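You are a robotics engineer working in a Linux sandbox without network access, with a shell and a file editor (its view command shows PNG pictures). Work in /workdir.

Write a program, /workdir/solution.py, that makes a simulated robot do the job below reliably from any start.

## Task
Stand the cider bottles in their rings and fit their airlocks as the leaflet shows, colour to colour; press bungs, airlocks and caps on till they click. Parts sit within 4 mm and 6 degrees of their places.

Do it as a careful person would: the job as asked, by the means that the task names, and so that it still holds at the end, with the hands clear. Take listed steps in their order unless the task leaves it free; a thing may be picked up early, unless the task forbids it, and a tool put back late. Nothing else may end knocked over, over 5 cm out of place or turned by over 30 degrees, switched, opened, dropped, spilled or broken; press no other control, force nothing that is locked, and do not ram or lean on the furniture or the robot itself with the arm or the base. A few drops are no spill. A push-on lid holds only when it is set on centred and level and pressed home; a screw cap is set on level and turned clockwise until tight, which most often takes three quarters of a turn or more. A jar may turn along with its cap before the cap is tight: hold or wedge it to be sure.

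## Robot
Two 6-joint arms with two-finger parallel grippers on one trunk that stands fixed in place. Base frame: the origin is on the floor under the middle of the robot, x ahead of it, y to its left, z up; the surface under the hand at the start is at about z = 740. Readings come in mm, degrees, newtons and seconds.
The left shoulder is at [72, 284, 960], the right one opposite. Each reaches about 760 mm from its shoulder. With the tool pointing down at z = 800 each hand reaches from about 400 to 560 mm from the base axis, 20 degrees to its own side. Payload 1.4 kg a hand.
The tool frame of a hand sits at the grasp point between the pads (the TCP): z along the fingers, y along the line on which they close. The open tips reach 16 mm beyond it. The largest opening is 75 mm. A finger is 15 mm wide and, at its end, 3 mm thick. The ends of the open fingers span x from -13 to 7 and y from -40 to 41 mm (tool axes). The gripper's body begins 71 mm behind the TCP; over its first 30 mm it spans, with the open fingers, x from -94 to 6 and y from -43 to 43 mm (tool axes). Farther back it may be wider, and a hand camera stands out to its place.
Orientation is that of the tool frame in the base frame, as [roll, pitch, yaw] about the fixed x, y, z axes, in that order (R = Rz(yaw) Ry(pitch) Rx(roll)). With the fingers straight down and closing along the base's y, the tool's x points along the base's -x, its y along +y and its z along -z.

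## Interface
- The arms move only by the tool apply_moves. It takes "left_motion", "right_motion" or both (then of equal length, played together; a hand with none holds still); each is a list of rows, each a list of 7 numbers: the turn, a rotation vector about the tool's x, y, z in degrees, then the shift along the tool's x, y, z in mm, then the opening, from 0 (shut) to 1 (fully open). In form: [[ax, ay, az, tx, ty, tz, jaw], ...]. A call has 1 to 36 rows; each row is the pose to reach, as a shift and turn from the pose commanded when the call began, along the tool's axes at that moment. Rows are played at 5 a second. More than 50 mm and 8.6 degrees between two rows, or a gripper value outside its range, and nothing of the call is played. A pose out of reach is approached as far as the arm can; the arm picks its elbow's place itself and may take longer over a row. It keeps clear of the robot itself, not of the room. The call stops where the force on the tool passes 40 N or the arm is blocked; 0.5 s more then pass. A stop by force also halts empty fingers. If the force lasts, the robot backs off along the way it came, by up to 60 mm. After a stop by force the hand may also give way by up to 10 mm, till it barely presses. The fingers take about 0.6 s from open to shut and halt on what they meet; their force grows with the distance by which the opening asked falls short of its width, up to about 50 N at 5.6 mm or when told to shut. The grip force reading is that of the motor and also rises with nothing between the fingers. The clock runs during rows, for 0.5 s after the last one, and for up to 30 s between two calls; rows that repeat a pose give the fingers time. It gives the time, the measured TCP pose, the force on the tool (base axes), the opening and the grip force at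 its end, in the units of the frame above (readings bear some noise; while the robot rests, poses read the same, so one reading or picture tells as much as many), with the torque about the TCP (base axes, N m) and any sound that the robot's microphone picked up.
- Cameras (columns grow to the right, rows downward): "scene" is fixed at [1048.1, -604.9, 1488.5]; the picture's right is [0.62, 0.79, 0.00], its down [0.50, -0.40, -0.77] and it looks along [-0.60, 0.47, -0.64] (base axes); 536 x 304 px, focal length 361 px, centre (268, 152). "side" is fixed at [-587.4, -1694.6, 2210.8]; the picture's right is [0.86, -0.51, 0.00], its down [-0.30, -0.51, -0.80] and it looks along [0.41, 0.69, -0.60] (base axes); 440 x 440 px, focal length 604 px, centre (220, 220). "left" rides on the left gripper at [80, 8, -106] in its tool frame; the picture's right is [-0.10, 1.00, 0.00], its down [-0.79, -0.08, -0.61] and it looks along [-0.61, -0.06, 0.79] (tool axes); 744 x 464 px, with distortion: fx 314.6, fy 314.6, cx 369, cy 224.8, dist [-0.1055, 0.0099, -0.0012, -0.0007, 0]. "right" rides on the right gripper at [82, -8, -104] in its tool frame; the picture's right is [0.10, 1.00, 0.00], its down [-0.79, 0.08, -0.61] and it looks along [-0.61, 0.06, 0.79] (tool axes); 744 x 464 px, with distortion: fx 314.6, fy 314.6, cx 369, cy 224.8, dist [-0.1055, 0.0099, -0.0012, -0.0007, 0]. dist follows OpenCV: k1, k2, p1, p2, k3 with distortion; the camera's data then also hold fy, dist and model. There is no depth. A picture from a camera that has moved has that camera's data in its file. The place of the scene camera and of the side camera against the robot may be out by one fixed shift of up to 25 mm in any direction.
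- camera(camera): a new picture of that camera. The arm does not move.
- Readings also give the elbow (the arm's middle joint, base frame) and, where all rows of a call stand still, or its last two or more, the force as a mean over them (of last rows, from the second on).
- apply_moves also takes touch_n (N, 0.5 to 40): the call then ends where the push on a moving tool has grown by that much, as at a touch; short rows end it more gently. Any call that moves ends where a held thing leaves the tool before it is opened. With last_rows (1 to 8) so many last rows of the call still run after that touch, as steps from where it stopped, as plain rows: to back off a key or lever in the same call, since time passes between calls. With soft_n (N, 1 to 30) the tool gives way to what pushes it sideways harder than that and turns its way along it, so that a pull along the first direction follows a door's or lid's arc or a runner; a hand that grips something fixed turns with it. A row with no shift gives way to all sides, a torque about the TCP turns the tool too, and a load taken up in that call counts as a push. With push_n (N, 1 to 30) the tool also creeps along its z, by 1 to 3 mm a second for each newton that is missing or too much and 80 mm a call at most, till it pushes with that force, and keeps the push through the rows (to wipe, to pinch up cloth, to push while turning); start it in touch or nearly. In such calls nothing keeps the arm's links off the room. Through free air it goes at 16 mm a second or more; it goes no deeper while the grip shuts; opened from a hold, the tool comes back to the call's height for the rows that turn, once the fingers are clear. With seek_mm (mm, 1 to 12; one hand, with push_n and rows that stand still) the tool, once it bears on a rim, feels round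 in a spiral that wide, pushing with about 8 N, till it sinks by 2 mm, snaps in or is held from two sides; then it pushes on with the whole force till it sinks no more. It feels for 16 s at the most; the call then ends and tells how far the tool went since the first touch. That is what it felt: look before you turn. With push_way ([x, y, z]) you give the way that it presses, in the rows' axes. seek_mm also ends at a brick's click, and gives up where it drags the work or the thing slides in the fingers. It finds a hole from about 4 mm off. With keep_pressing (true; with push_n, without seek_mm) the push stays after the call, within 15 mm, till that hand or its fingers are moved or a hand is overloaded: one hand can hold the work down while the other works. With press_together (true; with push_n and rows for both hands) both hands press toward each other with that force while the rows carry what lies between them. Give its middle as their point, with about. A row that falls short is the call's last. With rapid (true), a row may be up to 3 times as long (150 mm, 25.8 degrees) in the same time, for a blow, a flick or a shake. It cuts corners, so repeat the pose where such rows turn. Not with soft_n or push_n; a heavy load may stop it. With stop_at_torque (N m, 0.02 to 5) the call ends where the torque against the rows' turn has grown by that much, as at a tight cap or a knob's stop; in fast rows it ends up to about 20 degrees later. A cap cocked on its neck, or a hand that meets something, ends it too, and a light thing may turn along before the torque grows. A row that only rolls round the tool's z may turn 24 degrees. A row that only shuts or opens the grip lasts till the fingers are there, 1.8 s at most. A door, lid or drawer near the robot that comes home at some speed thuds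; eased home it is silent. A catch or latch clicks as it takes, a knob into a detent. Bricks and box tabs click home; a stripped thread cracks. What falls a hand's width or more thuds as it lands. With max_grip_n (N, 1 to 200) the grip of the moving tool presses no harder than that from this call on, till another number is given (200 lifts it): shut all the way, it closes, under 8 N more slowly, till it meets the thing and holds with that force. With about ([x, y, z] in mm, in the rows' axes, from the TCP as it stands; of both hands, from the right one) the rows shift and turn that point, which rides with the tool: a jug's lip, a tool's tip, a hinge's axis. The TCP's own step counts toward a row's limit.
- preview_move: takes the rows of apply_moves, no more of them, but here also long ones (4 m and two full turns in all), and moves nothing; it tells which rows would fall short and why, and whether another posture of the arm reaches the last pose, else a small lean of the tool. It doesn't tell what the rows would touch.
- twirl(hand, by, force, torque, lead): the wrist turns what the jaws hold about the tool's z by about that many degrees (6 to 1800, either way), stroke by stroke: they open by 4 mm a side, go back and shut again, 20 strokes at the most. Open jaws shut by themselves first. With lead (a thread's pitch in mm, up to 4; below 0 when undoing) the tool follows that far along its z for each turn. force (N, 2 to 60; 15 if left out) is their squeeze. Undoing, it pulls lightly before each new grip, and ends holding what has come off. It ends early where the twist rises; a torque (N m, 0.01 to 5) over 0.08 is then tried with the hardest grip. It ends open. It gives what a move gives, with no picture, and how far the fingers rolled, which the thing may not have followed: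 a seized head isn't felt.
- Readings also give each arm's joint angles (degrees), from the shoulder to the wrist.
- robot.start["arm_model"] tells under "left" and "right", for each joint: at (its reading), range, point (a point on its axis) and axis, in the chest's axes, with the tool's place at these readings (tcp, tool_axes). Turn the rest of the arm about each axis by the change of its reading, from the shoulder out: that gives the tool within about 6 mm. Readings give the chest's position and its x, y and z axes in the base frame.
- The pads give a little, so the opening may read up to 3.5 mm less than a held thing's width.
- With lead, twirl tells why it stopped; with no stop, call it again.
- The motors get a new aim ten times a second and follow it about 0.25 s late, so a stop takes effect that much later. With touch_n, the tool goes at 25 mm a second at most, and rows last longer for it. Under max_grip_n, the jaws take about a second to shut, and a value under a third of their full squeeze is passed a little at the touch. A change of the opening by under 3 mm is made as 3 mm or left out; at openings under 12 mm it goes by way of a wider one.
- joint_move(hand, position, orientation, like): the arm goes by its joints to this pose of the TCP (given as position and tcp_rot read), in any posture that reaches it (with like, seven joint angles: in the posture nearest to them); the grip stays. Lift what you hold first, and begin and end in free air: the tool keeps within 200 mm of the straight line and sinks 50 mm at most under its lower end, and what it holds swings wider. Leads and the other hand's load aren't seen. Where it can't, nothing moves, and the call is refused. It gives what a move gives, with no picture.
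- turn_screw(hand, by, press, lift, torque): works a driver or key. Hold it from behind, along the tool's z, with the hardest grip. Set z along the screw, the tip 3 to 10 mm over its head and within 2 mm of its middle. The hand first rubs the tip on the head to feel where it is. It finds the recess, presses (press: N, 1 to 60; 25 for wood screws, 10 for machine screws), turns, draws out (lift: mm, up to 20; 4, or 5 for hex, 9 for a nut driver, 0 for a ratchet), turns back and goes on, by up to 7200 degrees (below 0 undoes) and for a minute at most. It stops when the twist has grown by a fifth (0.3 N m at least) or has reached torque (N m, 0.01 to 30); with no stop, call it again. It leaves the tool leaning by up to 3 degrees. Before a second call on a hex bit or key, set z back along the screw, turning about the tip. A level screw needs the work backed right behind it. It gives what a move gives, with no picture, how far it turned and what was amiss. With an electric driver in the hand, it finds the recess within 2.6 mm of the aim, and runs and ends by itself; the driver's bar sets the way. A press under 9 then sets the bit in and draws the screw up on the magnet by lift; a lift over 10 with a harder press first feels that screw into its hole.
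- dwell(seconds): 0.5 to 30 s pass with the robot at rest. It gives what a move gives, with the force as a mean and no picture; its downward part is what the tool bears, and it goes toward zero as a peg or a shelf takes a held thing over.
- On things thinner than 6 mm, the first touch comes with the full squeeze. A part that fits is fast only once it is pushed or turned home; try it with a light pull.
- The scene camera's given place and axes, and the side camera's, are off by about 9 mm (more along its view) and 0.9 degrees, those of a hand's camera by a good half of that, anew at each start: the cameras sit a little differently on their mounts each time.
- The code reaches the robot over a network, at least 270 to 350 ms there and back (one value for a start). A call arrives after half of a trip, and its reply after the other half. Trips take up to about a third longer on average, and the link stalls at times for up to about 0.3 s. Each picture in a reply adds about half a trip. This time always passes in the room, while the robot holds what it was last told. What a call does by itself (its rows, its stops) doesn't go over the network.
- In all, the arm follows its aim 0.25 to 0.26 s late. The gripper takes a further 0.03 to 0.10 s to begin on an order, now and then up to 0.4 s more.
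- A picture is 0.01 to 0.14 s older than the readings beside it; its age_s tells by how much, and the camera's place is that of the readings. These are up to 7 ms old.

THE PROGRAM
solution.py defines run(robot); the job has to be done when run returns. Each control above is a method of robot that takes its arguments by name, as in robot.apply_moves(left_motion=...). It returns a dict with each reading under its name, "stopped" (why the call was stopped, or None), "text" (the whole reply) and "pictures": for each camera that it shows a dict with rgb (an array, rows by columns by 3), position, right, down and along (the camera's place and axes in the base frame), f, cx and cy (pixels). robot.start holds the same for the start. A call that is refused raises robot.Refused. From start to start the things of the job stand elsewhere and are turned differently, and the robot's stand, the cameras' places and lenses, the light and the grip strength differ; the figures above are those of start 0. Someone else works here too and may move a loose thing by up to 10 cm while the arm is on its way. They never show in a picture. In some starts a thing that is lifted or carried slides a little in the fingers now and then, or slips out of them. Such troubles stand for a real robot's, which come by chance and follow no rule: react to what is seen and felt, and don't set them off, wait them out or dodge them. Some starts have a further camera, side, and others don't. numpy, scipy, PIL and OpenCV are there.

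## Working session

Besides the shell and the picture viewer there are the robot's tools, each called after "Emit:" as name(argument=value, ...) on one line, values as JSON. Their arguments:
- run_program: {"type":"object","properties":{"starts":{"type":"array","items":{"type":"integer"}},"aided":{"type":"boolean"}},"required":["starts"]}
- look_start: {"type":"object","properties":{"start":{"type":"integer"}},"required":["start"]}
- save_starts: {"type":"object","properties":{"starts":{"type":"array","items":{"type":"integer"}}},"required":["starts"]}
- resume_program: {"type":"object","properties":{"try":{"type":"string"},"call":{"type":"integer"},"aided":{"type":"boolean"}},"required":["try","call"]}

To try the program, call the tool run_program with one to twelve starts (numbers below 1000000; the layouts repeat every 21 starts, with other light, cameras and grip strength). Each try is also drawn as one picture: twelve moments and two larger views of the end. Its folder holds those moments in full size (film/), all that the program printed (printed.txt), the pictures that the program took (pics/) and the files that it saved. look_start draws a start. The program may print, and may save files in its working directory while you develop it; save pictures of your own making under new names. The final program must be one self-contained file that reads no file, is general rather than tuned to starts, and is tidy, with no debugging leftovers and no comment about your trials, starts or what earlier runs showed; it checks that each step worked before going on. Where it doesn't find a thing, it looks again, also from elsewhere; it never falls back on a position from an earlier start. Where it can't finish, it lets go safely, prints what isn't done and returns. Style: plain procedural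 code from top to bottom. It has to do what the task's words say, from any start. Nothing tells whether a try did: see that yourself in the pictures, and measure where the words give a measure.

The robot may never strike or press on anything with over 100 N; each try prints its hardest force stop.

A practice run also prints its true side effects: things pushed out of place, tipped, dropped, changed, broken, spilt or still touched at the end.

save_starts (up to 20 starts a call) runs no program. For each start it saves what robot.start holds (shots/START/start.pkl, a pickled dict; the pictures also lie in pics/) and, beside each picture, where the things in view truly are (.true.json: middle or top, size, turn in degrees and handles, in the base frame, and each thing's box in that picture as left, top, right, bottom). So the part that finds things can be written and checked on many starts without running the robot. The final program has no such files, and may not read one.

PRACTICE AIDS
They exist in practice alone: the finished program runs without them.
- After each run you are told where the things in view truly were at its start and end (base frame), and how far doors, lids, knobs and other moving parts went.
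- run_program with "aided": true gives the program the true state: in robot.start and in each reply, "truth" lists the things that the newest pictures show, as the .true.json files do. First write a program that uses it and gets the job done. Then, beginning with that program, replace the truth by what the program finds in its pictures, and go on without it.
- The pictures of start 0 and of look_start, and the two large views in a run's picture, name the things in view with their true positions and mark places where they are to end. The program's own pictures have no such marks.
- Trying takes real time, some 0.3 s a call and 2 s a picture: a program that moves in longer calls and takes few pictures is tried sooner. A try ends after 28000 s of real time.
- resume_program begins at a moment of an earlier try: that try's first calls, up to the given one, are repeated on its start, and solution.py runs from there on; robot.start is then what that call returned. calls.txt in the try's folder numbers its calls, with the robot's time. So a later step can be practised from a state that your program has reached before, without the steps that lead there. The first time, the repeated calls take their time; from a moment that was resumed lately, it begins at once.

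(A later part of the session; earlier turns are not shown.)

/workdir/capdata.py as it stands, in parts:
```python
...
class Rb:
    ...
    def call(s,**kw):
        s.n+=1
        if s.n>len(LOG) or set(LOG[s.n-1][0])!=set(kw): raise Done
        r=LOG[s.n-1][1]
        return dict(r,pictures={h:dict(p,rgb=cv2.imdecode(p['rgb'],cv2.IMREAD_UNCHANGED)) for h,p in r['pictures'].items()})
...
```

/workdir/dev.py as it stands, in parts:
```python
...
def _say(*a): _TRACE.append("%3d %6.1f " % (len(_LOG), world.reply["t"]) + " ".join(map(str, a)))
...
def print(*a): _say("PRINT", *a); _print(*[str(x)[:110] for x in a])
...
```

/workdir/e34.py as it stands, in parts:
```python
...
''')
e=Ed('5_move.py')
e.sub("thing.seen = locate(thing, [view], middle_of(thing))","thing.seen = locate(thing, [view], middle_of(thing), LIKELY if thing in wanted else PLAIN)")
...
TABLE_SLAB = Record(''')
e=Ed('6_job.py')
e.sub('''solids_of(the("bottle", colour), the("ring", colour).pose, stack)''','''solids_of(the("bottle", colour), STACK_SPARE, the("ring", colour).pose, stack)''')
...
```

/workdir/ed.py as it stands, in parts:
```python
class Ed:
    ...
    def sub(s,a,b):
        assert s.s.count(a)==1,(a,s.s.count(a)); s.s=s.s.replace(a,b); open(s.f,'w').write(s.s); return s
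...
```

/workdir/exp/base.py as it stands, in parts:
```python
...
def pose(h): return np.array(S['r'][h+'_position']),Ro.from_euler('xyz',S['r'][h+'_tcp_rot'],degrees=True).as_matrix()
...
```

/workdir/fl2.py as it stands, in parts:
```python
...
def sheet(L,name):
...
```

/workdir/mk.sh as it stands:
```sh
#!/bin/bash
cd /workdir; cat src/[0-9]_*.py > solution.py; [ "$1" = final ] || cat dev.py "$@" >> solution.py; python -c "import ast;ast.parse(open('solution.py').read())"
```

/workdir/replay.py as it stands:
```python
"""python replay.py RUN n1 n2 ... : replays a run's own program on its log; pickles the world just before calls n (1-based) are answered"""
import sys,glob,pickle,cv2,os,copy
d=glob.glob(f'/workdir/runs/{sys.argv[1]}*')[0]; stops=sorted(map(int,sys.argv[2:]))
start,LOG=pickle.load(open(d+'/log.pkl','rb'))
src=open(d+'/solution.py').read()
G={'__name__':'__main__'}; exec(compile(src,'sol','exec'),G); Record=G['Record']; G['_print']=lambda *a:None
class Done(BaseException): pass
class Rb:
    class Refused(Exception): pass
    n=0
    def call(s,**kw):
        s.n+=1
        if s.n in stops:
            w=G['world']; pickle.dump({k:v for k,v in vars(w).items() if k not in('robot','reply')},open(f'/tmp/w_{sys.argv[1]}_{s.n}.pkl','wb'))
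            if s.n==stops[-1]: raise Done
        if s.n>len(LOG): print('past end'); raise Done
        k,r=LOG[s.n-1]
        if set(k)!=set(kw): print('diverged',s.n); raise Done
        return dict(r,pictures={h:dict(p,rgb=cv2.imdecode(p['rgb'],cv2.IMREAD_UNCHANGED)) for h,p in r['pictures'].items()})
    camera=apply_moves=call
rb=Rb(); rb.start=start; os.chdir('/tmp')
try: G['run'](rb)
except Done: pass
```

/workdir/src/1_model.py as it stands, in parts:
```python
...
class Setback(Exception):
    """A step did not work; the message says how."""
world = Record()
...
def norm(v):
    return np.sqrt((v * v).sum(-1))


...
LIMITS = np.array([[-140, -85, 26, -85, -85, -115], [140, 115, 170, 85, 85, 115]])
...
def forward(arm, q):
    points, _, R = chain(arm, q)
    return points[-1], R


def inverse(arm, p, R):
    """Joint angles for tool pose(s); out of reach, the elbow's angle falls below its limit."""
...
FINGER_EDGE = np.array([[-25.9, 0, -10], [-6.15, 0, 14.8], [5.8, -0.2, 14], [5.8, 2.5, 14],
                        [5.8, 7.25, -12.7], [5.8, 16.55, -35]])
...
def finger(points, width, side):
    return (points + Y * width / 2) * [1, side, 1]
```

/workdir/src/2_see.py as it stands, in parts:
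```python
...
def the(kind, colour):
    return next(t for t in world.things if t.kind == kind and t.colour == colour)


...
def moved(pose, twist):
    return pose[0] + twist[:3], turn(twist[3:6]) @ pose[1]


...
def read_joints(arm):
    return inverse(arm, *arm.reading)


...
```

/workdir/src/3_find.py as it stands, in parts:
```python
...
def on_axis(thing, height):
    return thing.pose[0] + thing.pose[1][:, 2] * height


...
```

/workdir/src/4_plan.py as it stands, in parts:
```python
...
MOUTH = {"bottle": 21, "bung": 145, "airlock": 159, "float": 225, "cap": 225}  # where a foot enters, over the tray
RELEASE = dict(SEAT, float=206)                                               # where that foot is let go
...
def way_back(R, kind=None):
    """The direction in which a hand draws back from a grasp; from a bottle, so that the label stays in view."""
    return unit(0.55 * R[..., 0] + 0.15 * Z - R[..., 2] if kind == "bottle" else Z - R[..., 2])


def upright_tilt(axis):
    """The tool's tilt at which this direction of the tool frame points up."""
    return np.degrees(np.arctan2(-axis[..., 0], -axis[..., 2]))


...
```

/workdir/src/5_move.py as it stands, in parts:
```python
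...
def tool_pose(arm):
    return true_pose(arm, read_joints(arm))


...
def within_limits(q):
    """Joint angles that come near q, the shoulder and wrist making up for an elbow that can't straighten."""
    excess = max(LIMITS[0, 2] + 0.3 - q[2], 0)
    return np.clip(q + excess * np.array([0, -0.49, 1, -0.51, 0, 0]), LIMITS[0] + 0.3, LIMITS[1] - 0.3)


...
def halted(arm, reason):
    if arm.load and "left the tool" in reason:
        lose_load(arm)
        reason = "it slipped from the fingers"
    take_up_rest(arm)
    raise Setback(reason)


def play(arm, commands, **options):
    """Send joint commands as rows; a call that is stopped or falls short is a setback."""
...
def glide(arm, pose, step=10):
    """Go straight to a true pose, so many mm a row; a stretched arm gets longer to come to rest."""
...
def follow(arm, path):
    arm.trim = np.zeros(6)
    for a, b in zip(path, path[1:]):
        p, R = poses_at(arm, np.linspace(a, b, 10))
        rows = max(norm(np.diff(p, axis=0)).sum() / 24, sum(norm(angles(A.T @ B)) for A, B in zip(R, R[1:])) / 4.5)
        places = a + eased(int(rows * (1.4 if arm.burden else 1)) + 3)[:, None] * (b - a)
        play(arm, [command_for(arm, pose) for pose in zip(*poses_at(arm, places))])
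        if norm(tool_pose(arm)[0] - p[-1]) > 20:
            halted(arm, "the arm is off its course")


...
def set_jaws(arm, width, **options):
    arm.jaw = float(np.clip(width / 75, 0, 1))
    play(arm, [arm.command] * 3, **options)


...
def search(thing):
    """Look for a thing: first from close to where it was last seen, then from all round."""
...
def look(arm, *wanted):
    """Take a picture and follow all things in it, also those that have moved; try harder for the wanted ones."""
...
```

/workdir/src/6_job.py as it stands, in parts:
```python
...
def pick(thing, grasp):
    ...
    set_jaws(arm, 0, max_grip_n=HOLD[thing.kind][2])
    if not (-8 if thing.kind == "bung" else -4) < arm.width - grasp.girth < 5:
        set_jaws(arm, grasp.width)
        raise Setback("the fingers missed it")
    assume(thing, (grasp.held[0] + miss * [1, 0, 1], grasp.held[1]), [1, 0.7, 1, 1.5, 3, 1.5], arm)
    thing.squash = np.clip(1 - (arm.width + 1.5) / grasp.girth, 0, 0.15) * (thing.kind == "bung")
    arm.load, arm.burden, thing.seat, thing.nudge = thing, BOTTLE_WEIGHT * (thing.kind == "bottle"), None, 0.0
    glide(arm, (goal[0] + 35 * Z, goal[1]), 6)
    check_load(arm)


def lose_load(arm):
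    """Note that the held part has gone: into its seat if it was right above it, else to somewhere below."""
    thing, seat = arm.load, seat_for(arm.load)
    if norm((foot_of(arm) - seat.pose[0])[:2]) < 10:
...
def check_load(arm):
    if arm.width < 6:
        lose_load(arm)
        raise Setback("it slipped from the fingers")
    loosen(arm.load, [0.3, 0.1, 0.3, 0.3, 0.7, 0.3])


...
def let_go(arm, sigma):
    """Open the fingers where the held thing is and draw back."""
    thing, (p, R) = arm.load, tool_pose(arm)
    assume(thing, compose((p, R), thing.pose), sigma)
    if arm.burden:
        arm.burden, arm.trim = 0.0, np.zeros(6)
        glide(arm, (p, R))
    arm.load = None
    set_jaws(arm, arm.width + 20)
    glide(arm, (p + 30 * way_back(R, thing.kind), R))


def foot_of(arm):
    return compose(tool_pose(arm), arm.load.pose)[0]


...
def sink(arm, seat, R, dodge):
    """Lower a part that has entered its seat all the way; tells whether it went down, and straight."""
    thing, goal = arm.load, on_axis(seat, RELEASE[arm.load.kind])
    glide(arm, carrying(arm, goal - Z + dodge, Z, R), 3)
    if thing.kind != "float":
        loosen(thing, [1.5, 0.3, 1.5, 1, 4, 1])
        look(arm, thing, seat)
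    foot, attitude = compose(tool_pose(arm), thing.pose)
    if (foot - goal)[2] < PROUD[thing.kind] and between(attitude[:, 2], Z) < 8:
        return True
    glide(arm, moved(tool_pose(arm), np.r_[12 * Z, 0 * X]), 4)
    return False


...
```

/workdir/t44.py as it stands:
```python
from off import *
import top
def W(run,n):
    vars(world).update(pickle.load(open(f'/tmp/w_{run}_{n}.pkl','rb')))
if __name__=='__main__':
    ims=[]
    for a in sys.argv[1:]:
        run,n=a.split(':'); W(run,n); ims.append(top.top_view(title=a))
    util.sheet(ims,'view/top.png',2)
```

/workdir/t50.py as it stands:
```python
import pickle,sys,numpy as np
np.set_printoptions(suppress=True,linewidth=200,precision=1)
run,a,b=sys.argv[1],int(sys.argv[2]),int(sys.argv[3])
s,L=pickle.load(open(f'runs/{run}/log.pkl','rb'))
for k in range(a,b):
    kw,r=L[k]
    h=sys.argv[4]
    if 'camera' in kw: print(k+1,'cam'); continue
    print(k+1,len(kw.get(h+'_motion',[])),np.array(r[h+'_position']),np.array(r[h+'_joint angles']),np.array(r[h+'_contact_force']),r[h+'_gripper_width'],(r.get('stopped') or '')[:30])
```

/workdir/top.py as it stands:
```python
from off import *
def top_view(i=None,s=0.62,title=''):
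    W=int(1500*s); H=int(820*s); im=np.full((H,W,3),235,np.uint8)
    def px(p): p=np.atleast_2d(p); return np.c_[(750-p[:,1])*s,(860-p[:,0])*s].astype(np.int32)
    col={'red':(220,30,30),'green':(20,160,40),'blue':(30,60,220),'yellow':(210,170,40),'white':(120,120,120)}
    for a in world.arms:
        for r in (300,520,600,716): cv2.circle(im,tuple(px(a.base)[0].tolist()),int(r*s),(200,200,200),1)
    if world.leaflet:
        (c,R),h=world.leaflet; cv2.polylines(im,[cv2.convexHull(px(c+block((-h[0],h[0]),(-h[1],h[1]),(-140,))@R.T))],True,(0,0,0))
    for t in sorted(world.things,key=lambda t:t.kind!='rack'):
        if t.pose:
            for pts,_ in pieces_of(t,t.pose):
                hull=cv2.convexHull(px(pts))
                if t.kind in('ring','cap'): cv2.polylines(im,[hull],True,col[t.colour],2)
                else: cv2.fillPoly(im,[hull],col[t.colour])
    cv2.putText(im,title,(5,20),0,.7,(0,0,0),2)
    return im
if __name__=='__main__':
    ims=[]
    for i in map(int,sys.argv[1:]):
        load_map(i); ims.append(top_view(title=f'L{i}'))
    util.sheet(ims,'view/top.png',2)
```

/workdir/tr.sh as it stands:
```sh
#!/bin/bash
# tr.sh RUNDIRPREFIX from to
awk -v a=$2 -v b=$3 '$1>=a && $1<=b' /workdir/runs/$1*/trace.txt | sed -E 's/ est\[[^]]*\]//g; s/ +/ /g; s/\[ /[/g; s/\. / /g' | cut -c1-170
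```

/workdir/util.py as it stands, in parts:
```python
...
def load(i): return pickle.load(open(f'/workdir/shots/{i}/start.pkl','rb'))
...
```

View /workdir/view/a.png

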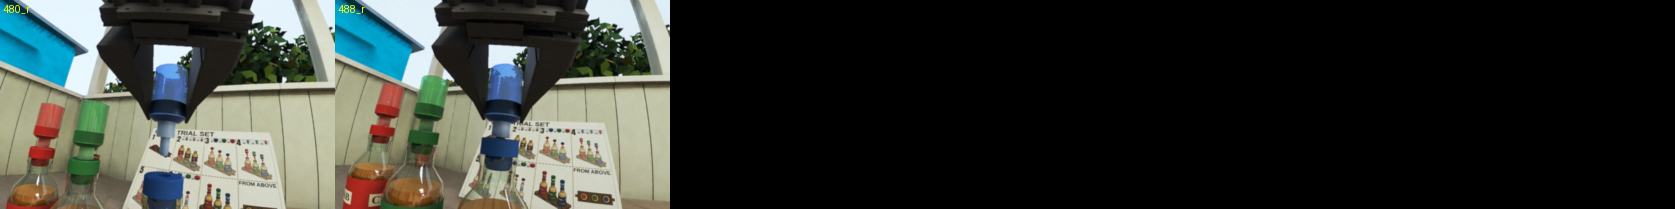

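```bash
cd /workdir && export OMP_NUM_THREADS=1 && cat > pc.py <<'E'
"""pc.py RUN scale call...: pictures by call number"""
import sys,pickle,cv2,util
s,L=pickle.load(open(f'runs/{sys.argv[1]}/log.pkl','rb')); sc=float(sys.argv[2]); ims=[]
for n in sys.argv[3:]:
    p=list(L[int(n)-1][1]['pictures'].values())[0]
    ims.append(cv2.resize(cv2.imdecode(p['rgb'],cv2.IMREAD_UNCHANGED)[::-1,::-1][60:,150:600],None,fx=sc,fy=sc,interpolation=cv2.INTER_AREA))
util.sheet(ims,'view/a.png',min(len(ims),5),sys.argv[3:])
E
python pc.py 042_start178599 0.7 477 479 481 483 492
cat > t53.py <<'E'
import pickle,sys,numpy as np
from scipy.spatial.transform import Rotation as Ro
np.set_printoptions(suppress=True,linewidth=200,precision=1)
def lag(run,h):
    s,L=pickle.load(open(f'runs/{run}/log.pkl','rb'))
    p=np.array(s[h+'_position'],float); R=Ro.from_euler('xyz',s[h+'_tcp_rot'],degrees=True); out={}
    for k,(kw,r) in enumerate(L):
        m=kw.get(h+'_motion')
        if m:
            p=p+R.apply(m[-1][3:6]); R=R*Ro.from_rotvec(m[-1][:3],degrees=True)
            if r['stopped']: p=np.array(r[h+'_position'],float); R=Ro.from_euler('xyz',r[h+'_tcp_rot'],degrees=True)
            out[k+1]=(np.array(r[h+'_position'])-p,r[h+'_joint angles'],len(m),r['text'])
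    return out
if __name__=='__main__':
    o=lag(sys.argv[1],sys.argv[4])
    print(*[f'{k}:{o[k][0]}' for k in o if int(sys.argv[2])<=k<=int(sys.argv[3])],sep=' ')
    for k in sys.argv[5:]: print(o[int(k)][3][:420])
E
python t53.py 042_start178599 455 540 right 470
```

```text
455:[14.9  4.9  4.5] 456:[16.5  6.   6.7] 457:[18.1  6.1  8.9] 458:[18.5  6.8  9.4] 459:[19.8  6.9 11.2] 460:[  1.2  -0.  -10.5] 461:[ 0.8 -0.6 -9.3] 462:[ 0.3  0.7 -8.6] 463:[ 2.   0.5 -8.6] 464:[ -2.7  -2.5 -12.3] 466:[ -3.8  -2.2 -12.6] 468:[ -4.6  -1.9 -14.4] 469:[ -4.5  -2.9 -16.7] 470:[ -3.6  -2.1 -15.8] 471:[ -4.   -2.4 -16.2] 472:[ -3.8  -2.  -17. ] 474:[  1.1   0.2 -13.2] 475:[  2.1  -0.5 -10.6] 476:[  0.9   0.5 -10.4] 478:[ -1.2  -0.3 -13.1] 480:[ -3.7  -3.4 -19.5] 482:[ -3.3  -3.7 -20.6] 484:[ -0.7  -0.3 -11.8] 485:[ -3.   -1.7 -18.6] 486:[ -4.2  -5.2 -24.9] 487:[ -4.5  -4.9 -25.8] 488:[  0.2  -1.8 -15.5] 489:[  1.   -0.6 -11. ] 490:[  1.2  -1.3 -11.8] 491:[  1.8   0.3 -12.3] 493:[  0.8  -0.2 -11.9] 494:[  1.7  -0.3 -10.1] 495:[  1.3   0.1 -11.9] 496:[  1.    0.2 -13. ] 497:[  2.4   0.9 -10.8] 498:[  1.1   0.4 -12.4] 499:[  2.    1.2 -13.3] 500:[ 1.9  0.6 -9.3] 502:[  2.2   0.4 -11.8] 503:[  1.5   0.8 -10.5] 505:[  3.1   1.3 -11.6] 506:[ 4.3  0.7 -0.4] 510:[ 0.2 -1.  -7.5] 511:[-1.3 -1.4 -8.2] 513:[-0.2  0.4 -6. ] 514:[ 3.6  0.3 -1.2] 518:[ -3.1  -1.3 -12.3] 520:[ -4.2  -1.6 -12.8] 522:[ -3.3  -2.1 -12.2] 523:[ -5.5  -1.7 -15.5] 524:[ -5.3  -2.2 -15.6] 525:[ -5.5  -1.6 -15.3] 526:[ -4.6  -2.1 -14.9] 527:[ -2.8  -0.2 -13.8] 529:[  1.3   0.7 -12.1] 530:[  2.3   1.  -11.6] 531:[  1.6   0.5 -11.7] 533:[  1.2   1.5 -10.5] 535:[  1.7   1.4 -11.2] 536:[  0.4   0.7 -13.7] 537:[  0.3   0.6 -13.2] 538:[ -0.2   0.6 -12.1] 539:[  0.7   0.8 -13. ] 540:[  1.6   0.9 -10.3]
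t: 842.1
left_position: [273.3, 432.5, 1093.9]
left_tcp_rot: [178.7, 24.2, -143.9]
left_contact_force: [-0.4, -0.3, 0.2]
left_ft_torque: [0.02, -0.01, 0.0]
left_gripper_width: 54.3
left_finger_force: 0.0
left_joint angles: [-30.3, -11.4, 0.0, 88.7, 78.7, 93.7, 5.2]
left_elbow: [32.1, 284.1, 1219.1]
right_position: [692.9, -113.7, 793.0]
right_tcp_rot: [-174.1, 57.4, -129.0]
right_contact_force: [-1.3, 0.0, -0.3]
righ
```

View /workdir/view/a.png

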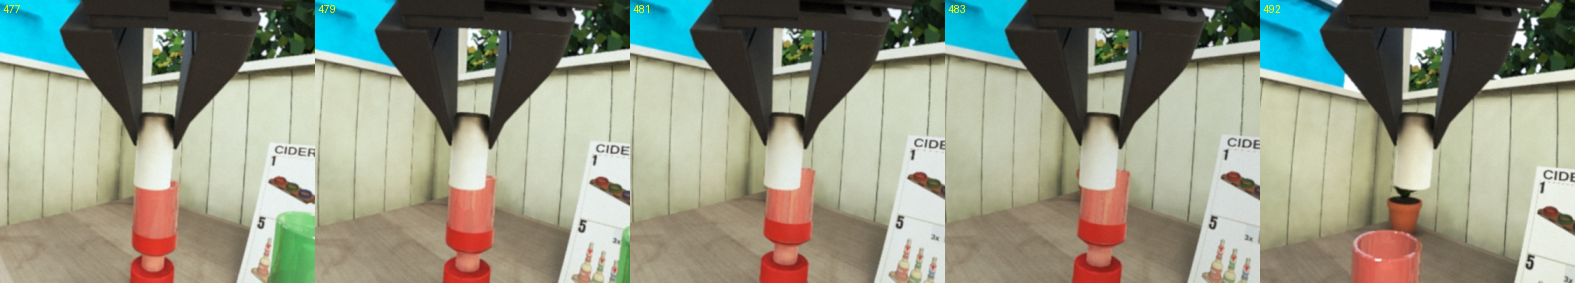

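```bash
cd /workdir && export OMP_NUM_THREADS=1 && cat > t54.py <<'E'
import glob,re,numpy as np
np.set_printoptions(suppress=True,linewidth=200,precision=1)
GO={'bot':760+21+14+72.5,'bun':760+145+14+13,'air':760+159+14+41,'flo':760+225+14+22,'cap':760+225+14+7}
rows=[]
for f in sorted(glob.glob('runs/03[1-9]_*/trace.txt')+glob.glob('runs/04[12]_*/trace.txt')):
    L=open(f).read().split('\n')
    for i,l in enumerate(L):
        m=re.search(r' insert (\w+) ',l)
        if not m: continue
        looks=[]
        for x in L[i+1:i+16]:
            if ' dip ' in x or 'hook_on' in x or 'PRINT' in x: break
            mm=re.search(r'look (\w\w\w)-\w\[.*?\] est\[(.*?)\] t\d+ err\[(.*?)\] t\d+ \|',x)
            if mm: looks.append((mm[1],float(mm[2].split()[2])-float(mm[3].split()[2])-GO[mm[1]]))
        if len(looks)>=2: rows.append((looks[0][0],looks[0][1],looks[1][1],f[5:-10],m[1],l.split()[0]))
for k in GO:
    a=np.array([r[1:3] for r in rows if r[0]==k]); print(k,len(a),np.percentile(a[:,0],[0,1,5,50,95,100]),np.percentile(a[:,1],[0,1,5,50,95,100]))
for r in sorted(rows,key=lambda r:r[2])[:14]: print(r[0],round(r[1],1),round(r[2],1),*r[3:])
E
python t54.py; grep -n "command" src/2_see.py | head; python t53.py 042_start178599 1 130 right | cut -c1-900
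```

```text
bot 256 [-6.5 -6.5 -5.5 -2.5 -0.5  0.5] [-5.5 -4.5 -3.5 -1.5 -0.5  0.5]
bun 251 [-4.  -2.5 -1.   3.   5.   8. ] [-5.  -2.5 -1.   2.   4.   6. ]
air 242 [-11.  -4.  -3.  -1.   2.   3.] [-11.  -3.  -2.   0.   2.   3.]
flo 240 [-8. -2. -1.  2.  4.  6.] [-12.  -3.  -1.   1.   3.   4.]
cap 221 [-3.  -1.8 -1.   2.   4.   5. ] [-3. -2. -1.  1.  2.  3.]
flo -8.0 -12.0 042_start178599 right 472
air -11.0 -11.0 042_start178599 right 344
air -10.0 -10.0 042_start178599 right 419
bot -4.5 -5.5 034_start331 left 124
bot -3.5 -5.5 039_start688532 left 64
bun 1.0 -5.0 041_start102864 right 195
bot -3.5 -4.5 031_start260 left 137
bot -6.5 -4.5 038_start381051 left 81
bot -3.5 -4.5 038_start381051 left 138
bot -2.5 -4.5 042_start873931 left 142
flo -1.0 -4.0 036_start453 right 669
bun -4.0 -4.0 038_start21619 left 263
bot -4.5 -3.5 031_start250 left 81
bot -4.5 -3.5 031_start252 right 44
25:        arm.command = read_joints(arm)
4:[ 0.1  0.1 -1.1] 22:[0.5 0.  0.8] 24:[-0.1 -0.2  0.3] 26:[ 0.8 -0.3 -0.3] 28:[1.1 1.2 0.5] 30:[0.1 1.1 1.3] 32:[ 0.3  1.1 -0.7] 34:[ 0.1 -0.9 -0.3] 36:[0.6 0.5 0.5] 38:[-0.7  0.5  0.3] 40:[0.3 0.7 1.9] 42:[1.  0.7 1.7] 43:[0.3 1.2 0.4] 44:[0.4 0.6 0.2] 45:[-0.3  0.5 -0.2] 46:[ -7.8  -3.2 -11.4] 48:[ -8.4  -3.4 -13.3] 49:[ -9.1  -6.3 -11.6] 51:[-7.7 -4.6 -9. ] 53:[ -8.   -4.9 -10.1] 54:[ -8.7  -5.8 -12.1] 55:[ -8.   -4.7 -10.9] 56:[ -8.7  -6.2 -10.5] 57:[-7.6 -4.4 -8.6] 59:[-0.1 -0.6 -1.1] 60:[ 0.  -0.8 -1. ] 61:[ 1.3  0.3 -0.9] 63:[1.4 0.3 0. ] 64:[0.7 0.4 0.9] 118:[ 0.4 -0.1  2.1] 120:[0.7 0.5 0.8] 122:[1.2 0.3 0.9] 123:[-0.4 -0.1 -1.9] 124:[1.1 0.3 1.1] 125:[-1.1  0.5 -2.7] 126:[-1.1  0.  -2.1] 127:[-0.3 -0.3 -0.3] 128:[1.  1.  0.5] 130:[-0.1 -0.2 -0.3]
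```

```bash
cd /workdir && export OMP_NUM_THREADS=1 && python - <<'E'
from t53 import *
o=lag('042_start178599','right')
K=[k for k in o if o[k][2]>=5]
print(*[f'{k}:{o[k][0][2]:.0f}' for k in K])
import re,collections
c=collections.Counter()
for k in o:
    for l in o[k][3].split('\n'):
        if not re.match(r'(left|right|t:|chest)',l): c[re.sub(r'[-\d.]+','#',l)[:150]]+=1
for x in c.items(): print(x)
E
```

```text
4:-1 22:1 24:0 26:-0 28:1 30:1 32:-1 34:-0 36:1 38:0 40:2 46:-11 48:-13 49:-12 51:-9 57:-9 63:0 64:1 118:2 120:1 122:1 128:1 130:-0 131:-0 133:1 139:-0 142:-1 143:0 154:0 156:-1 157:1 159:2 163:-2 165:-0 166:-3 176:-2 177:0 189:0 191:-1 192:0 194:0 199:-2 201:0 202:-0 211:-1 224:1 226:-0 227:-3 229:-8 237:-12 239:-11 240:-10 241:-9 249:-9 250:-11 251:-11 253:-13 255:-16 257:-14 258:-12 260:-2 314:-8 316:-7 324:-10 326:-9 327:-6 334:-7 335:-6 336:-5 338:-4 344:-6 346:-8 347:-11 349:-12 364:-7 367:-11 368:-9 369:-11 371:-12 385:-11 387:-10 388:-11 389:-2 391:-4 398:-5 400:-5 401:-3 408:-3 409:-3 410:-3 411:-4 413:-2 419:-4 421:-10 423:-11 438:-8 441:-10 442:-7 443:-10 445:-9 460:-11 462:-9 463:-9 464:-12 466:-13 472:-17 474:-13 475:-11 476:-10 493:-12 497:-11 499:-13 500:-9 502:-12 503:-10 505:-12 506:-0 510:-7 511:-8 513:-6 514:-1 518:-12 520:-13 527:-14 529:-12 530:-12 531:-12 537:-13 542:-10 543:-1 567:-6 569:-6 577:-8 579:-6 580:-9 589:-10 594:-9 595:-6 597:-5 604:-8 606:-8 607:-10 611:-11 614:-10 618:-10 634:-10 636:-9 637:-6 639:-6 645:-8 647:-8 648:-9 652:-11 654:-9 658:-10 670:-7 672:-1
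('heard: snap', 7)
('heard: thud', 1)
```

```bash
cd /workdir && export OMP_NUM_THREADS=1 && ./tr.sh 042_start178599 200 242 | cut -c1-110 | grep -v "look\|locate"; python t50.py 042_start178599 223 241 right | cut -c1-110; python t53.py 042_start178599 223 241 right
```

```text
205 384.2 find_slid None t0 err[-5.6 0.4 0.5] t1
206 386.3 settle miss[-0 0.2 -0.7] trim[0 0 0 0 0 0.]
207 387.6 dip True [0.7 0 -5.2]
209 389.2 sink True
210 391.5 set_jaws w50.9 f0.0
211 393.4 press bun-b right 
214 397.3 settle miss[-0.6 0.2 -0.6] trim[0 0 0 0 0 0.]
223 408.7 HEARD/STOP snap None
224 411.1 push_until_click True
225 412.5 pick air-r ('r', [15.0, 544.0, 760.0, 70.0, 20.0, 0.0], np.float64(34.0))
235 432.2 settle miss[-0.6 -0.2 1.6] trim[-0 -0.6 -1.5 0.8 -0.1 0.1]
236 434.4 set_jaws w33.1 f21.1
237 437.0 put_down right 
224 8 [ 501.9 -141.4  941.2] [20.2 41.4  0.  56.5 66.  91.3  0.3] [-3.3 -1.3  0.1] 18.2 
225 3 [ 504.1 -141.2  958.5] [20.1 42.3  0.  50.9 70.3 91.3  0.3] [-2.7 -1.3 -1.4] 18.2 
226 12 [ 558.8 -280.3 1001.2] [ -4.4  31.5   0.   64.4  55.2  58.5 -50.1] [-4.5  0.5 -1.1] 43.3 
227 11 [ 591.4 -159.   826.2] [ 13.6  68.7   0.   32.   68.6  71.9 -71.6] [-3.1 -0.6 -0.8] 43.3 
228 cam
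229 7 [ 601.2 -146.6  784.4] [ 14.7  76.3   0.   26.3  66.1  72.2 -71. ] [-30.3  -7.6  -4. ] 42.9 
230 cam
231 3 [ 579.8 -144.2  750.4] [ 15.5  72.3   0.   41.8  56.5  72.6 -67.3] [ 6.5  1.5 -1.4] 43.3 
232 1 [ 593.7 -140.5  766.4] [ 15.5  71.    0.   41.2  55.   72.5 -67.3] [2.2 0.9 0. ] 43.3 
233 1 [ 589.5 -141.4  763.6] [ 15.5  70.3   0.   43.3  54.1  72.5 -66.9] [-2.2 -1.1  0.3] 43.3 
234 1 [ 588.8 -140.6  765.4] [ 15.6  70.1   0.   43.2  54.4  72.5 -67. ] [ 5.8  0.8 -1.1] 43.3 
235 1 [ 589.8 -141.2  767.8] [ 15.5  70.1   0.   42.6  54.9  72.5 -67. ] [-3.9 -0.7  0. ] 43.3 
236 3 [ 590.6 -141.2  768. ] [ 15.4  70.8   0.   41.3  55.8  72.3 -67. ] [-4.1 -1.3 -0.3] 33.1 
237 9 [ 592.1 -141.1  802.2] [ 15.4  69.9   0.   35.1  62.8  72.3 -67. ] [-3.1 -0.3 -0.2] 33.1 
238 cam
239 13 [ 561.9 -263.9 1024.1] [ -2.2  34.7   0.   53.8  62.7  59.9 -46.9] [-0.8  0.6 -0.7] 33.1 
240 17 [ 383.1   23.9 1083.5] [45.   9.1  0.  81.9 40.8 90.1  1. ] [-0.1 -1.4 -1.4] 33.1 
241 16 [361.4 180.8 788.4] [ 58.8  69.9   0.   39.   51.9 102.9  40.2] [-2.5 -4.7  0.1] 33.1 
223:[10.7  3.4 14.5] 224:[-0.2  0.3  0.8] 225:[1.5 1.5 0.1] 226:[ 0.   0.  -0.2] 227:[-0.7  0.5 -2.7] 229:[-1.2 -0.6 -7.9] 231:[-10.3  -3.2 -15.6] 232:[ -3.4  -1.7 -10.8] 233:[ -5.   -2.2 -13.2] 234:[ -6.1  -1.7 -13.1] 235:[ -6.   -2.  -11.1] 236:[ -5.2  -2.  -10.9] 237:[ -2.8  -1.3 -11.7] 239:[  1.1  -0.1 -10.6] 240:[ 2.4  1.2 -9.7] 241:[-4.6 -2.  -9.2]
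```

```bash
cd /workdir && export OMP_NUM_THREADS=1 && sed -n 1,45p src/2_see.py | grep -n -i "read\|base" ; timeout 500 python replay.py 042_start178599 228 230 232 && python - <<'E'
from t44 import *
np.set_printoptions(suppress=True,linewidth=200,precision=1)
for n in (228,230,232):
    W('042_start178599',n); a=world.arms[1]
    print(n,a.name,'cmd',a.command,'read',read_joints(a),forward(a,a.command)[0],a.reading[0])
s,L=pickle.load(open('runs/042_start178599/log.pkl','rb'))
print(np.array(L[228][0]['right_motion']))
print([l for l in L[228][1]['text'].split('\n') if 'right' in l])
E
```

```text
8:    world.arms = [Record(name=name, base=np.array([60, side * 300, 960.0]), side=side, slot=k * ERRORS,
15:                           stack=[kind], seat=None, fitted=False, failures=0, laid_ready=False, seen=None,
19:    take_readings(robot.start)
25:        arm.command = read_joints(arm)
26:        arm.mount = compose(invert(arm.reading), given_pose(robot.start["pictures"][arm.name]))
228 right cmd [ 13.6  69.4  29.9  70.1 -18.  -71.9] read [ 13.6  68.6  32.1  68.5 -18.1 -71.6] [ 592.1 -159.5  828.9] [ 591.4 -159.   826.2]
230 right cmd [ 14.7  75.5  26.3  66.4 -17.9 -70.8] read [ 14.7  76.2  26.5  66.  -17.9 -71. ] [ 602.4 -146.   792.3] [ 601.2 -146.6  784.4]
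232 right cmd [ 15.5  70.6  41.9  55.2 -17.5 -67.1] read [ 15.5  72.2  42.   56.4 -17.4 -67.3] [ 590.1 -141.   766. ] [ 579.8 -144.2  750.4]
[[ 0.1 -0.2  0.2  0.1  1.5  6.   0.6]
 [ 0.3 -0.3  0.1 -0.  -0.7 15.4  0.6]
 [ 0.5 -0.3 -0.1 -0.2 -3.5 26.9  0.6]
 [ 0.7 -0.4 -0.2 -0.3 -5.7 36.3  0.6]
 [ 0.8 -0.4 -0.3 -0.3 -6.4 39.8  0.6]
 [ 0.8 -0.4 -0.3 -0.3 -6.4 39.8  0.6]
 [ 0.8 -0.4 -0.3 -0.3 -6.4 39.8  0.6]]
['right_position: [601.2, -146.6, 784.4]', 'right_tcp_rot: [-174.7, 20.4, -91.6]', 'right_contact_force: [-30.3, -7.6, -4.0]', 'right_mean force: [-9.94, -2.58, -0.56]', 'right_ft_torque: [0.04, -0.03, 0.03]', 'right_gripper_width: 42.9', 'right_finger_force: 0.1', 'right_joint angles: [14.7, 76.3, 0.0, 26.3, 66.1, 72.2, -71.0]', 'right_elbow: [327.1, -229.9, 1022.9]', "right joints allow a turn about the tool's z of: [0.0, -40.0]"]
```

```bash
cd /workdir && export OMP_NUM_THREADS=1 && cat > t55.py <<'E'
from t53 import *
import glob,sys
A=[]; n26=0
for f in sorted(sum([glob.glob(f'runs/{p}_*/log.pkl') for p in sys.argv[1:]],[])):
    run=f.split('/')[1]
    s,L=pickle.load(open(f,'rb'))
    for h in('left','right'):
        o=lag(run,h)
        K=[k for k in o if o[k][2]>=10 and not(30<L[k-1][1][h+'_gripper_width']<36 and k<260)]
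        if len(K)<8: continue
        d=np.array([np.linalg.norm(o[k][0]) for k in K]); low=[(k,round(o[k][1][3])) for k in o if o[k][1][3]<28.5]
        n26+=bool(low)
        if np.median(d[-8:])>3.5: print(run,h,np.median(d[:8]).round(1),np.median(d[-8:]).round(1),'low',low[:4],'stops',[k for k in o if L[k-1][1]['stopped']][:4])
        else: A+=list(d)
print(np.percentile(A,[50,90,99,99.8,100]),len(A),np.mean(np.array(A)>5),n26)
E
timeout 570 python t55.py 035 036 037 041 042
```

```text
042_start178599 right 1.0 7.6 low [(229, 26)] stops []
[ 1.3  2.3  3.3  6.5 22. ] 3229 0.002787240631774543 17
```

```bash
cd /workdir && export OMP_NUM_THREADS=1 && timeout 570 python replay.py 042_start878511 532 535 && python - <<'E'
from t44 import *
np.set_printoptions(suppress=True,linewidth=200,precision=1)
for n in (532,535):
    W('042_start878511',n); a=world.arms[0]; p,R=tool_pose(a); seat=the('bottle','blue')
    tips=p+finger(FINGER_EDGE,a.width,1)@R.T
    print(n,'held',a.load.pose[0],upright_tilt(a.load.pose[1][:,2]),'foot',foot_of(a)-seat.pose[0],'tips',(tips-seat.pose[0])[1:4].tolist(),seat.pose[0])
E
python pc.py 042_start878511 0.8 526 529 531 538
```

```text
532 held [19.8 -0.  31. ] 39.98559826935675 foot [  1.4   0.9 240.4] tips [[15.008590407608324, -1.0045713235558795, 269.58175771380854], [9.289040315238537, 6.792564973824388, 262.51253482151355], [11.48063099517384, 8.369006340540984, 262.55452183052137]] [499.9   1.9 761.1]Traceback (most recent call last):
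  File "<stdin>", line 6, in <module>
AttributeError: 'NoneType' object has no attribute 'pose'
```

View /workdir/view/a.png

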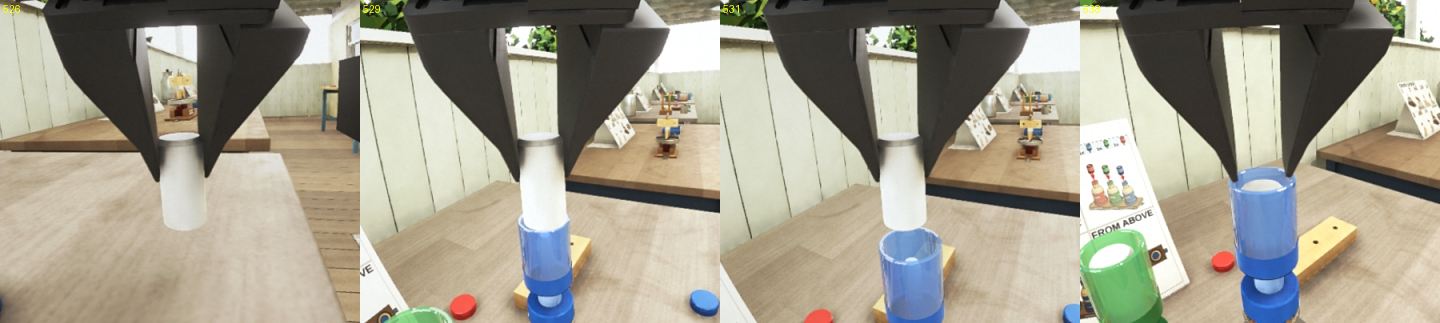

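```bash
cd /workdir && export OMP_NUM_THREADS=1 && python - <<'E'
from ed import Ed
e=Ed('5_move.py')
e.sub('''    excess = max(LIMITS[0, 2] + 0.3 - q[2], 0)
''','''    excess = max(LIMITS[0, 2] + 3 - q[2], 0)
''')
e.sub('''        if norm(tool_pose(arm)[0] - p[-1]) > 20:
            halted(arm, "the arm is off its course")
''','''        drift, goal = tool_pose(arm)[0] - p[-1], arm.command
        if norm(drift) > 20:
            halted(arm, "the arm is off its course")
        if norm(drift) > 5 and not arm.burden:  # the pose from which the robot counts its rows has shifted
            arm.command = inverse(arm, *moved(forward(arm, goal), np.r_[drift, 0 * X]))
            play(arm, [goal])
''')
e=Ed('6_job.py')
e.sub('''    arm.load = None
    set_jaws(arm, arm.width + 20)
    glide(arm, (p + 30 * way_back(R, thing.kind), R))
''','''    arm.load, shut = None, arm.width
    set_jaws(arm, shut + 20)
    if arm.width < shut + 6:  # the fingertips are caught inside a rim
        set_jaws(arm, shut)
        glide(arm, (p + 8 * Z, R), 4)
        set_jaws(arm, shut + 20)
    glide(arm, (p + 30 * way_back(R, thing.kind), R))
''')
e.sub('''        check_load(arm)
        look(arm, arm.load, seat)
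        if norm(''','''        check_load(arm)
        stood = seat.pose[0]
        look(arm, arm.load, seat)
        if norm(seat.pose[0] - stood) > 8:
            raise Setback("its seat has moved")
        if norm(''')
e.sub('''    thing, goal = arm.load, on_axis(seat, RELEASE[arm.load.kind])
''','''    thing, height = arm.load, RELEASE[arm.load.kind]
    if thing.kind == "float":  # the fingertips have to stay out of the cup
        height = max(height, MOUTH["float"] + 8 - ((FINGER_EDGE - thing.pose[0]) @ thing.pose[1][:, 2]).min())
    goal = on_axis(seat, height)
''')
E
grep -n "def moved" -A4 src/*.py; grep "locate flo-w [01]" runs/042_start668258/trace.txt | cut -c1-140; grep -n "flo-w" runs/042_start668258/trace.txt | sed -n '4,24p' | cut -c1-120
```

```text
src/2_see.py:91:def moved(pose, twist):
src/2_see.py-92-    return pose[0] + twist[:3], turn(twist[3:6]) @ pose[1]
src/2_see.py-93-
src/2_see.py-94-
src/2_see.py-95-def absorb(view, match):
 37   73.6    locate flo-w 1.0  est[612.  180.2 762. ] t0 err[1.  0.2 0. ] t0
 37   73.6    locate flo-w 1.0  est[658.6 233.8 761.6] t0 err[ 1.6 -0.2 -0.4] t0
 37   73.6    locate flo-w 1.0  est[590.3 340.8 761.5] t0 err[ 1.3 -0.2 -0.5] t0
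477  871.6    locate flo-w 1.0  est[616.5 181.  761.9] t0 err[ 5.5  1.  -0.1] t0
22: 51  128.4    locate flo-w None  true[[589.0, 341.0, 762.0], [657.0, 234.0, 762.0], [611.0, 180.0, 762.0]]
26: 55  135.7 pick flo-w  ('l', [-6.0, 597.0, 780.0, -0.0, 32.0, 0.0], np.float64(22.0))
27: 58  145.5    look flo-w[1.00 n77 s0.9] est[659.  234.2 761.7] t0 err[ 2.   0.2 -0.3] t0
28: 60  148.2    look flo-w[0.94 n85 s0.9] est[659.  233.9 761.6] t0 err[ 2.  -0.1 -0.4] t0
32: 64  155.5    look flo-w[0.92 n83 s1.7] est[657.5 234.6 793.3] t1 err[ 3.5 -0.4 -0.7] t0
33: 67  165.1    look flo-w[0.98 n81 s1.1] est[393.1 315.  785.7] t0 err[ 2.1 -0.  -1.3] t0
36: 72  173.4 pick flo-w  ('l', [4.0, 529.0, 781.0, -0.0, 16.0, 0.0], np.float64(22.0))
37: 75  180.6    look flo-w[1.00 n66 s1.1] est[589.9 341.2 761.7] t0 err[ 0.9  0.2 -0.3] t0
38: 77  183.4    look flo-w[1.00 n80 s1.0] est[590.3 341.5 761.7] t0 err[ 1.3  0.5 -0.3] t0
42: 84  194.1    look flo-w[0.83 n75 s2.2] est[590.9 340.  797. ] t0 err[ 2.9  1.  -1. ] t0
43: 87  203.9    look flo-w[0.90 n81 s1.8] est[325.1 173.7 785.4] t1 err[ 2.1 -1.3 -1.6] t1
233:464  849.3 pick flo-w  ('l', [3.0, 330.0, 780.0, -0.0, 28.0, 0.0], np.float64(22.0))
234:467  854.9    look flo-w[1.00 n73 s0.6] est[393.6 319.7 761.4] t0 err[-0.4  0.7 -0.6] t0
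235:469  857.5    look flo-w[0.98 n85 s0.6] est[393.4 319.8 761.4] t0 err[-0.6  0.8 -0.6] t0
239:474  865.8    look flo-w[0.92 n83 s0.7] est[395.4 319.5 794.4] t1 err[ 0.4  0.5 -0.6] t0
240:477  871.6    locate flo-w 1.0  est[616.5 181.  761.9] t0 err[ 5.5  1.  -0.1] t0
241:477  871.6    look flo-w[0.76 n68 s1.0] est[ 469.8  394.9 1027. ] t0 err[1.8 1.9 1. ] t0 | bot-r[0.92 n80 s1.5] est[
243:479  874.1    look flo-w[0.68 n61 s0.2] est[ 499.3  401.3 1024.6] t0 err[2.3 2.3 0.6] t1 | bot-r[0.94 n79 s1.3] est[
250:486  884.7 inspect flo-w 
253:486  884.7 pick flo-w  ('l', [-26.0, 286.0, 781.0, -10.0, 28.0, 0.0], np.float64(22.0))
254:489  892.3    look flo-w[1.00 n73 s1.1] est[321.4 174.2 762. ] t0 err[ 0.4 -0.8 -0. ] t0
```

```bash
cd /workdir && cat > stress_misc.py <<'E'
# ======== practice only: shifted command, fingertips in a cup
_n = {"insert": 0, "float": 0}; _insert0, _sink0, _inverse0 = insert, sink, inverse
def insert(arm, seat):
    _n["insert"] += 1
    if arm.load.kind != "bottle" and _n["insert"] % 3 == 1:
        at, R = forward(arm, arm.command); q = inverse(arm, at + 11 * Z, R)
        if q[2] > 30: arm.command = q; _say("STRESS shift")
    return _insert0(arm, seat)
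def sink(arm, seat, R, dodge):
    r = _sink0(arm, seat, R, dodge)
    if r and arm.load.kind == "float":
        _n["float"] += 1
        if _n["float"] < 3: _say("STRESS deep"); glide(arm, moved(tool_pose(arm), np.r_[-(7 + _n["float"]) * Z, 0 * X]), 3)
    return r
E
bash mk.sh stress_misc.py; awk 'length>120' src/*.py | wc -l
```

```text
0
```

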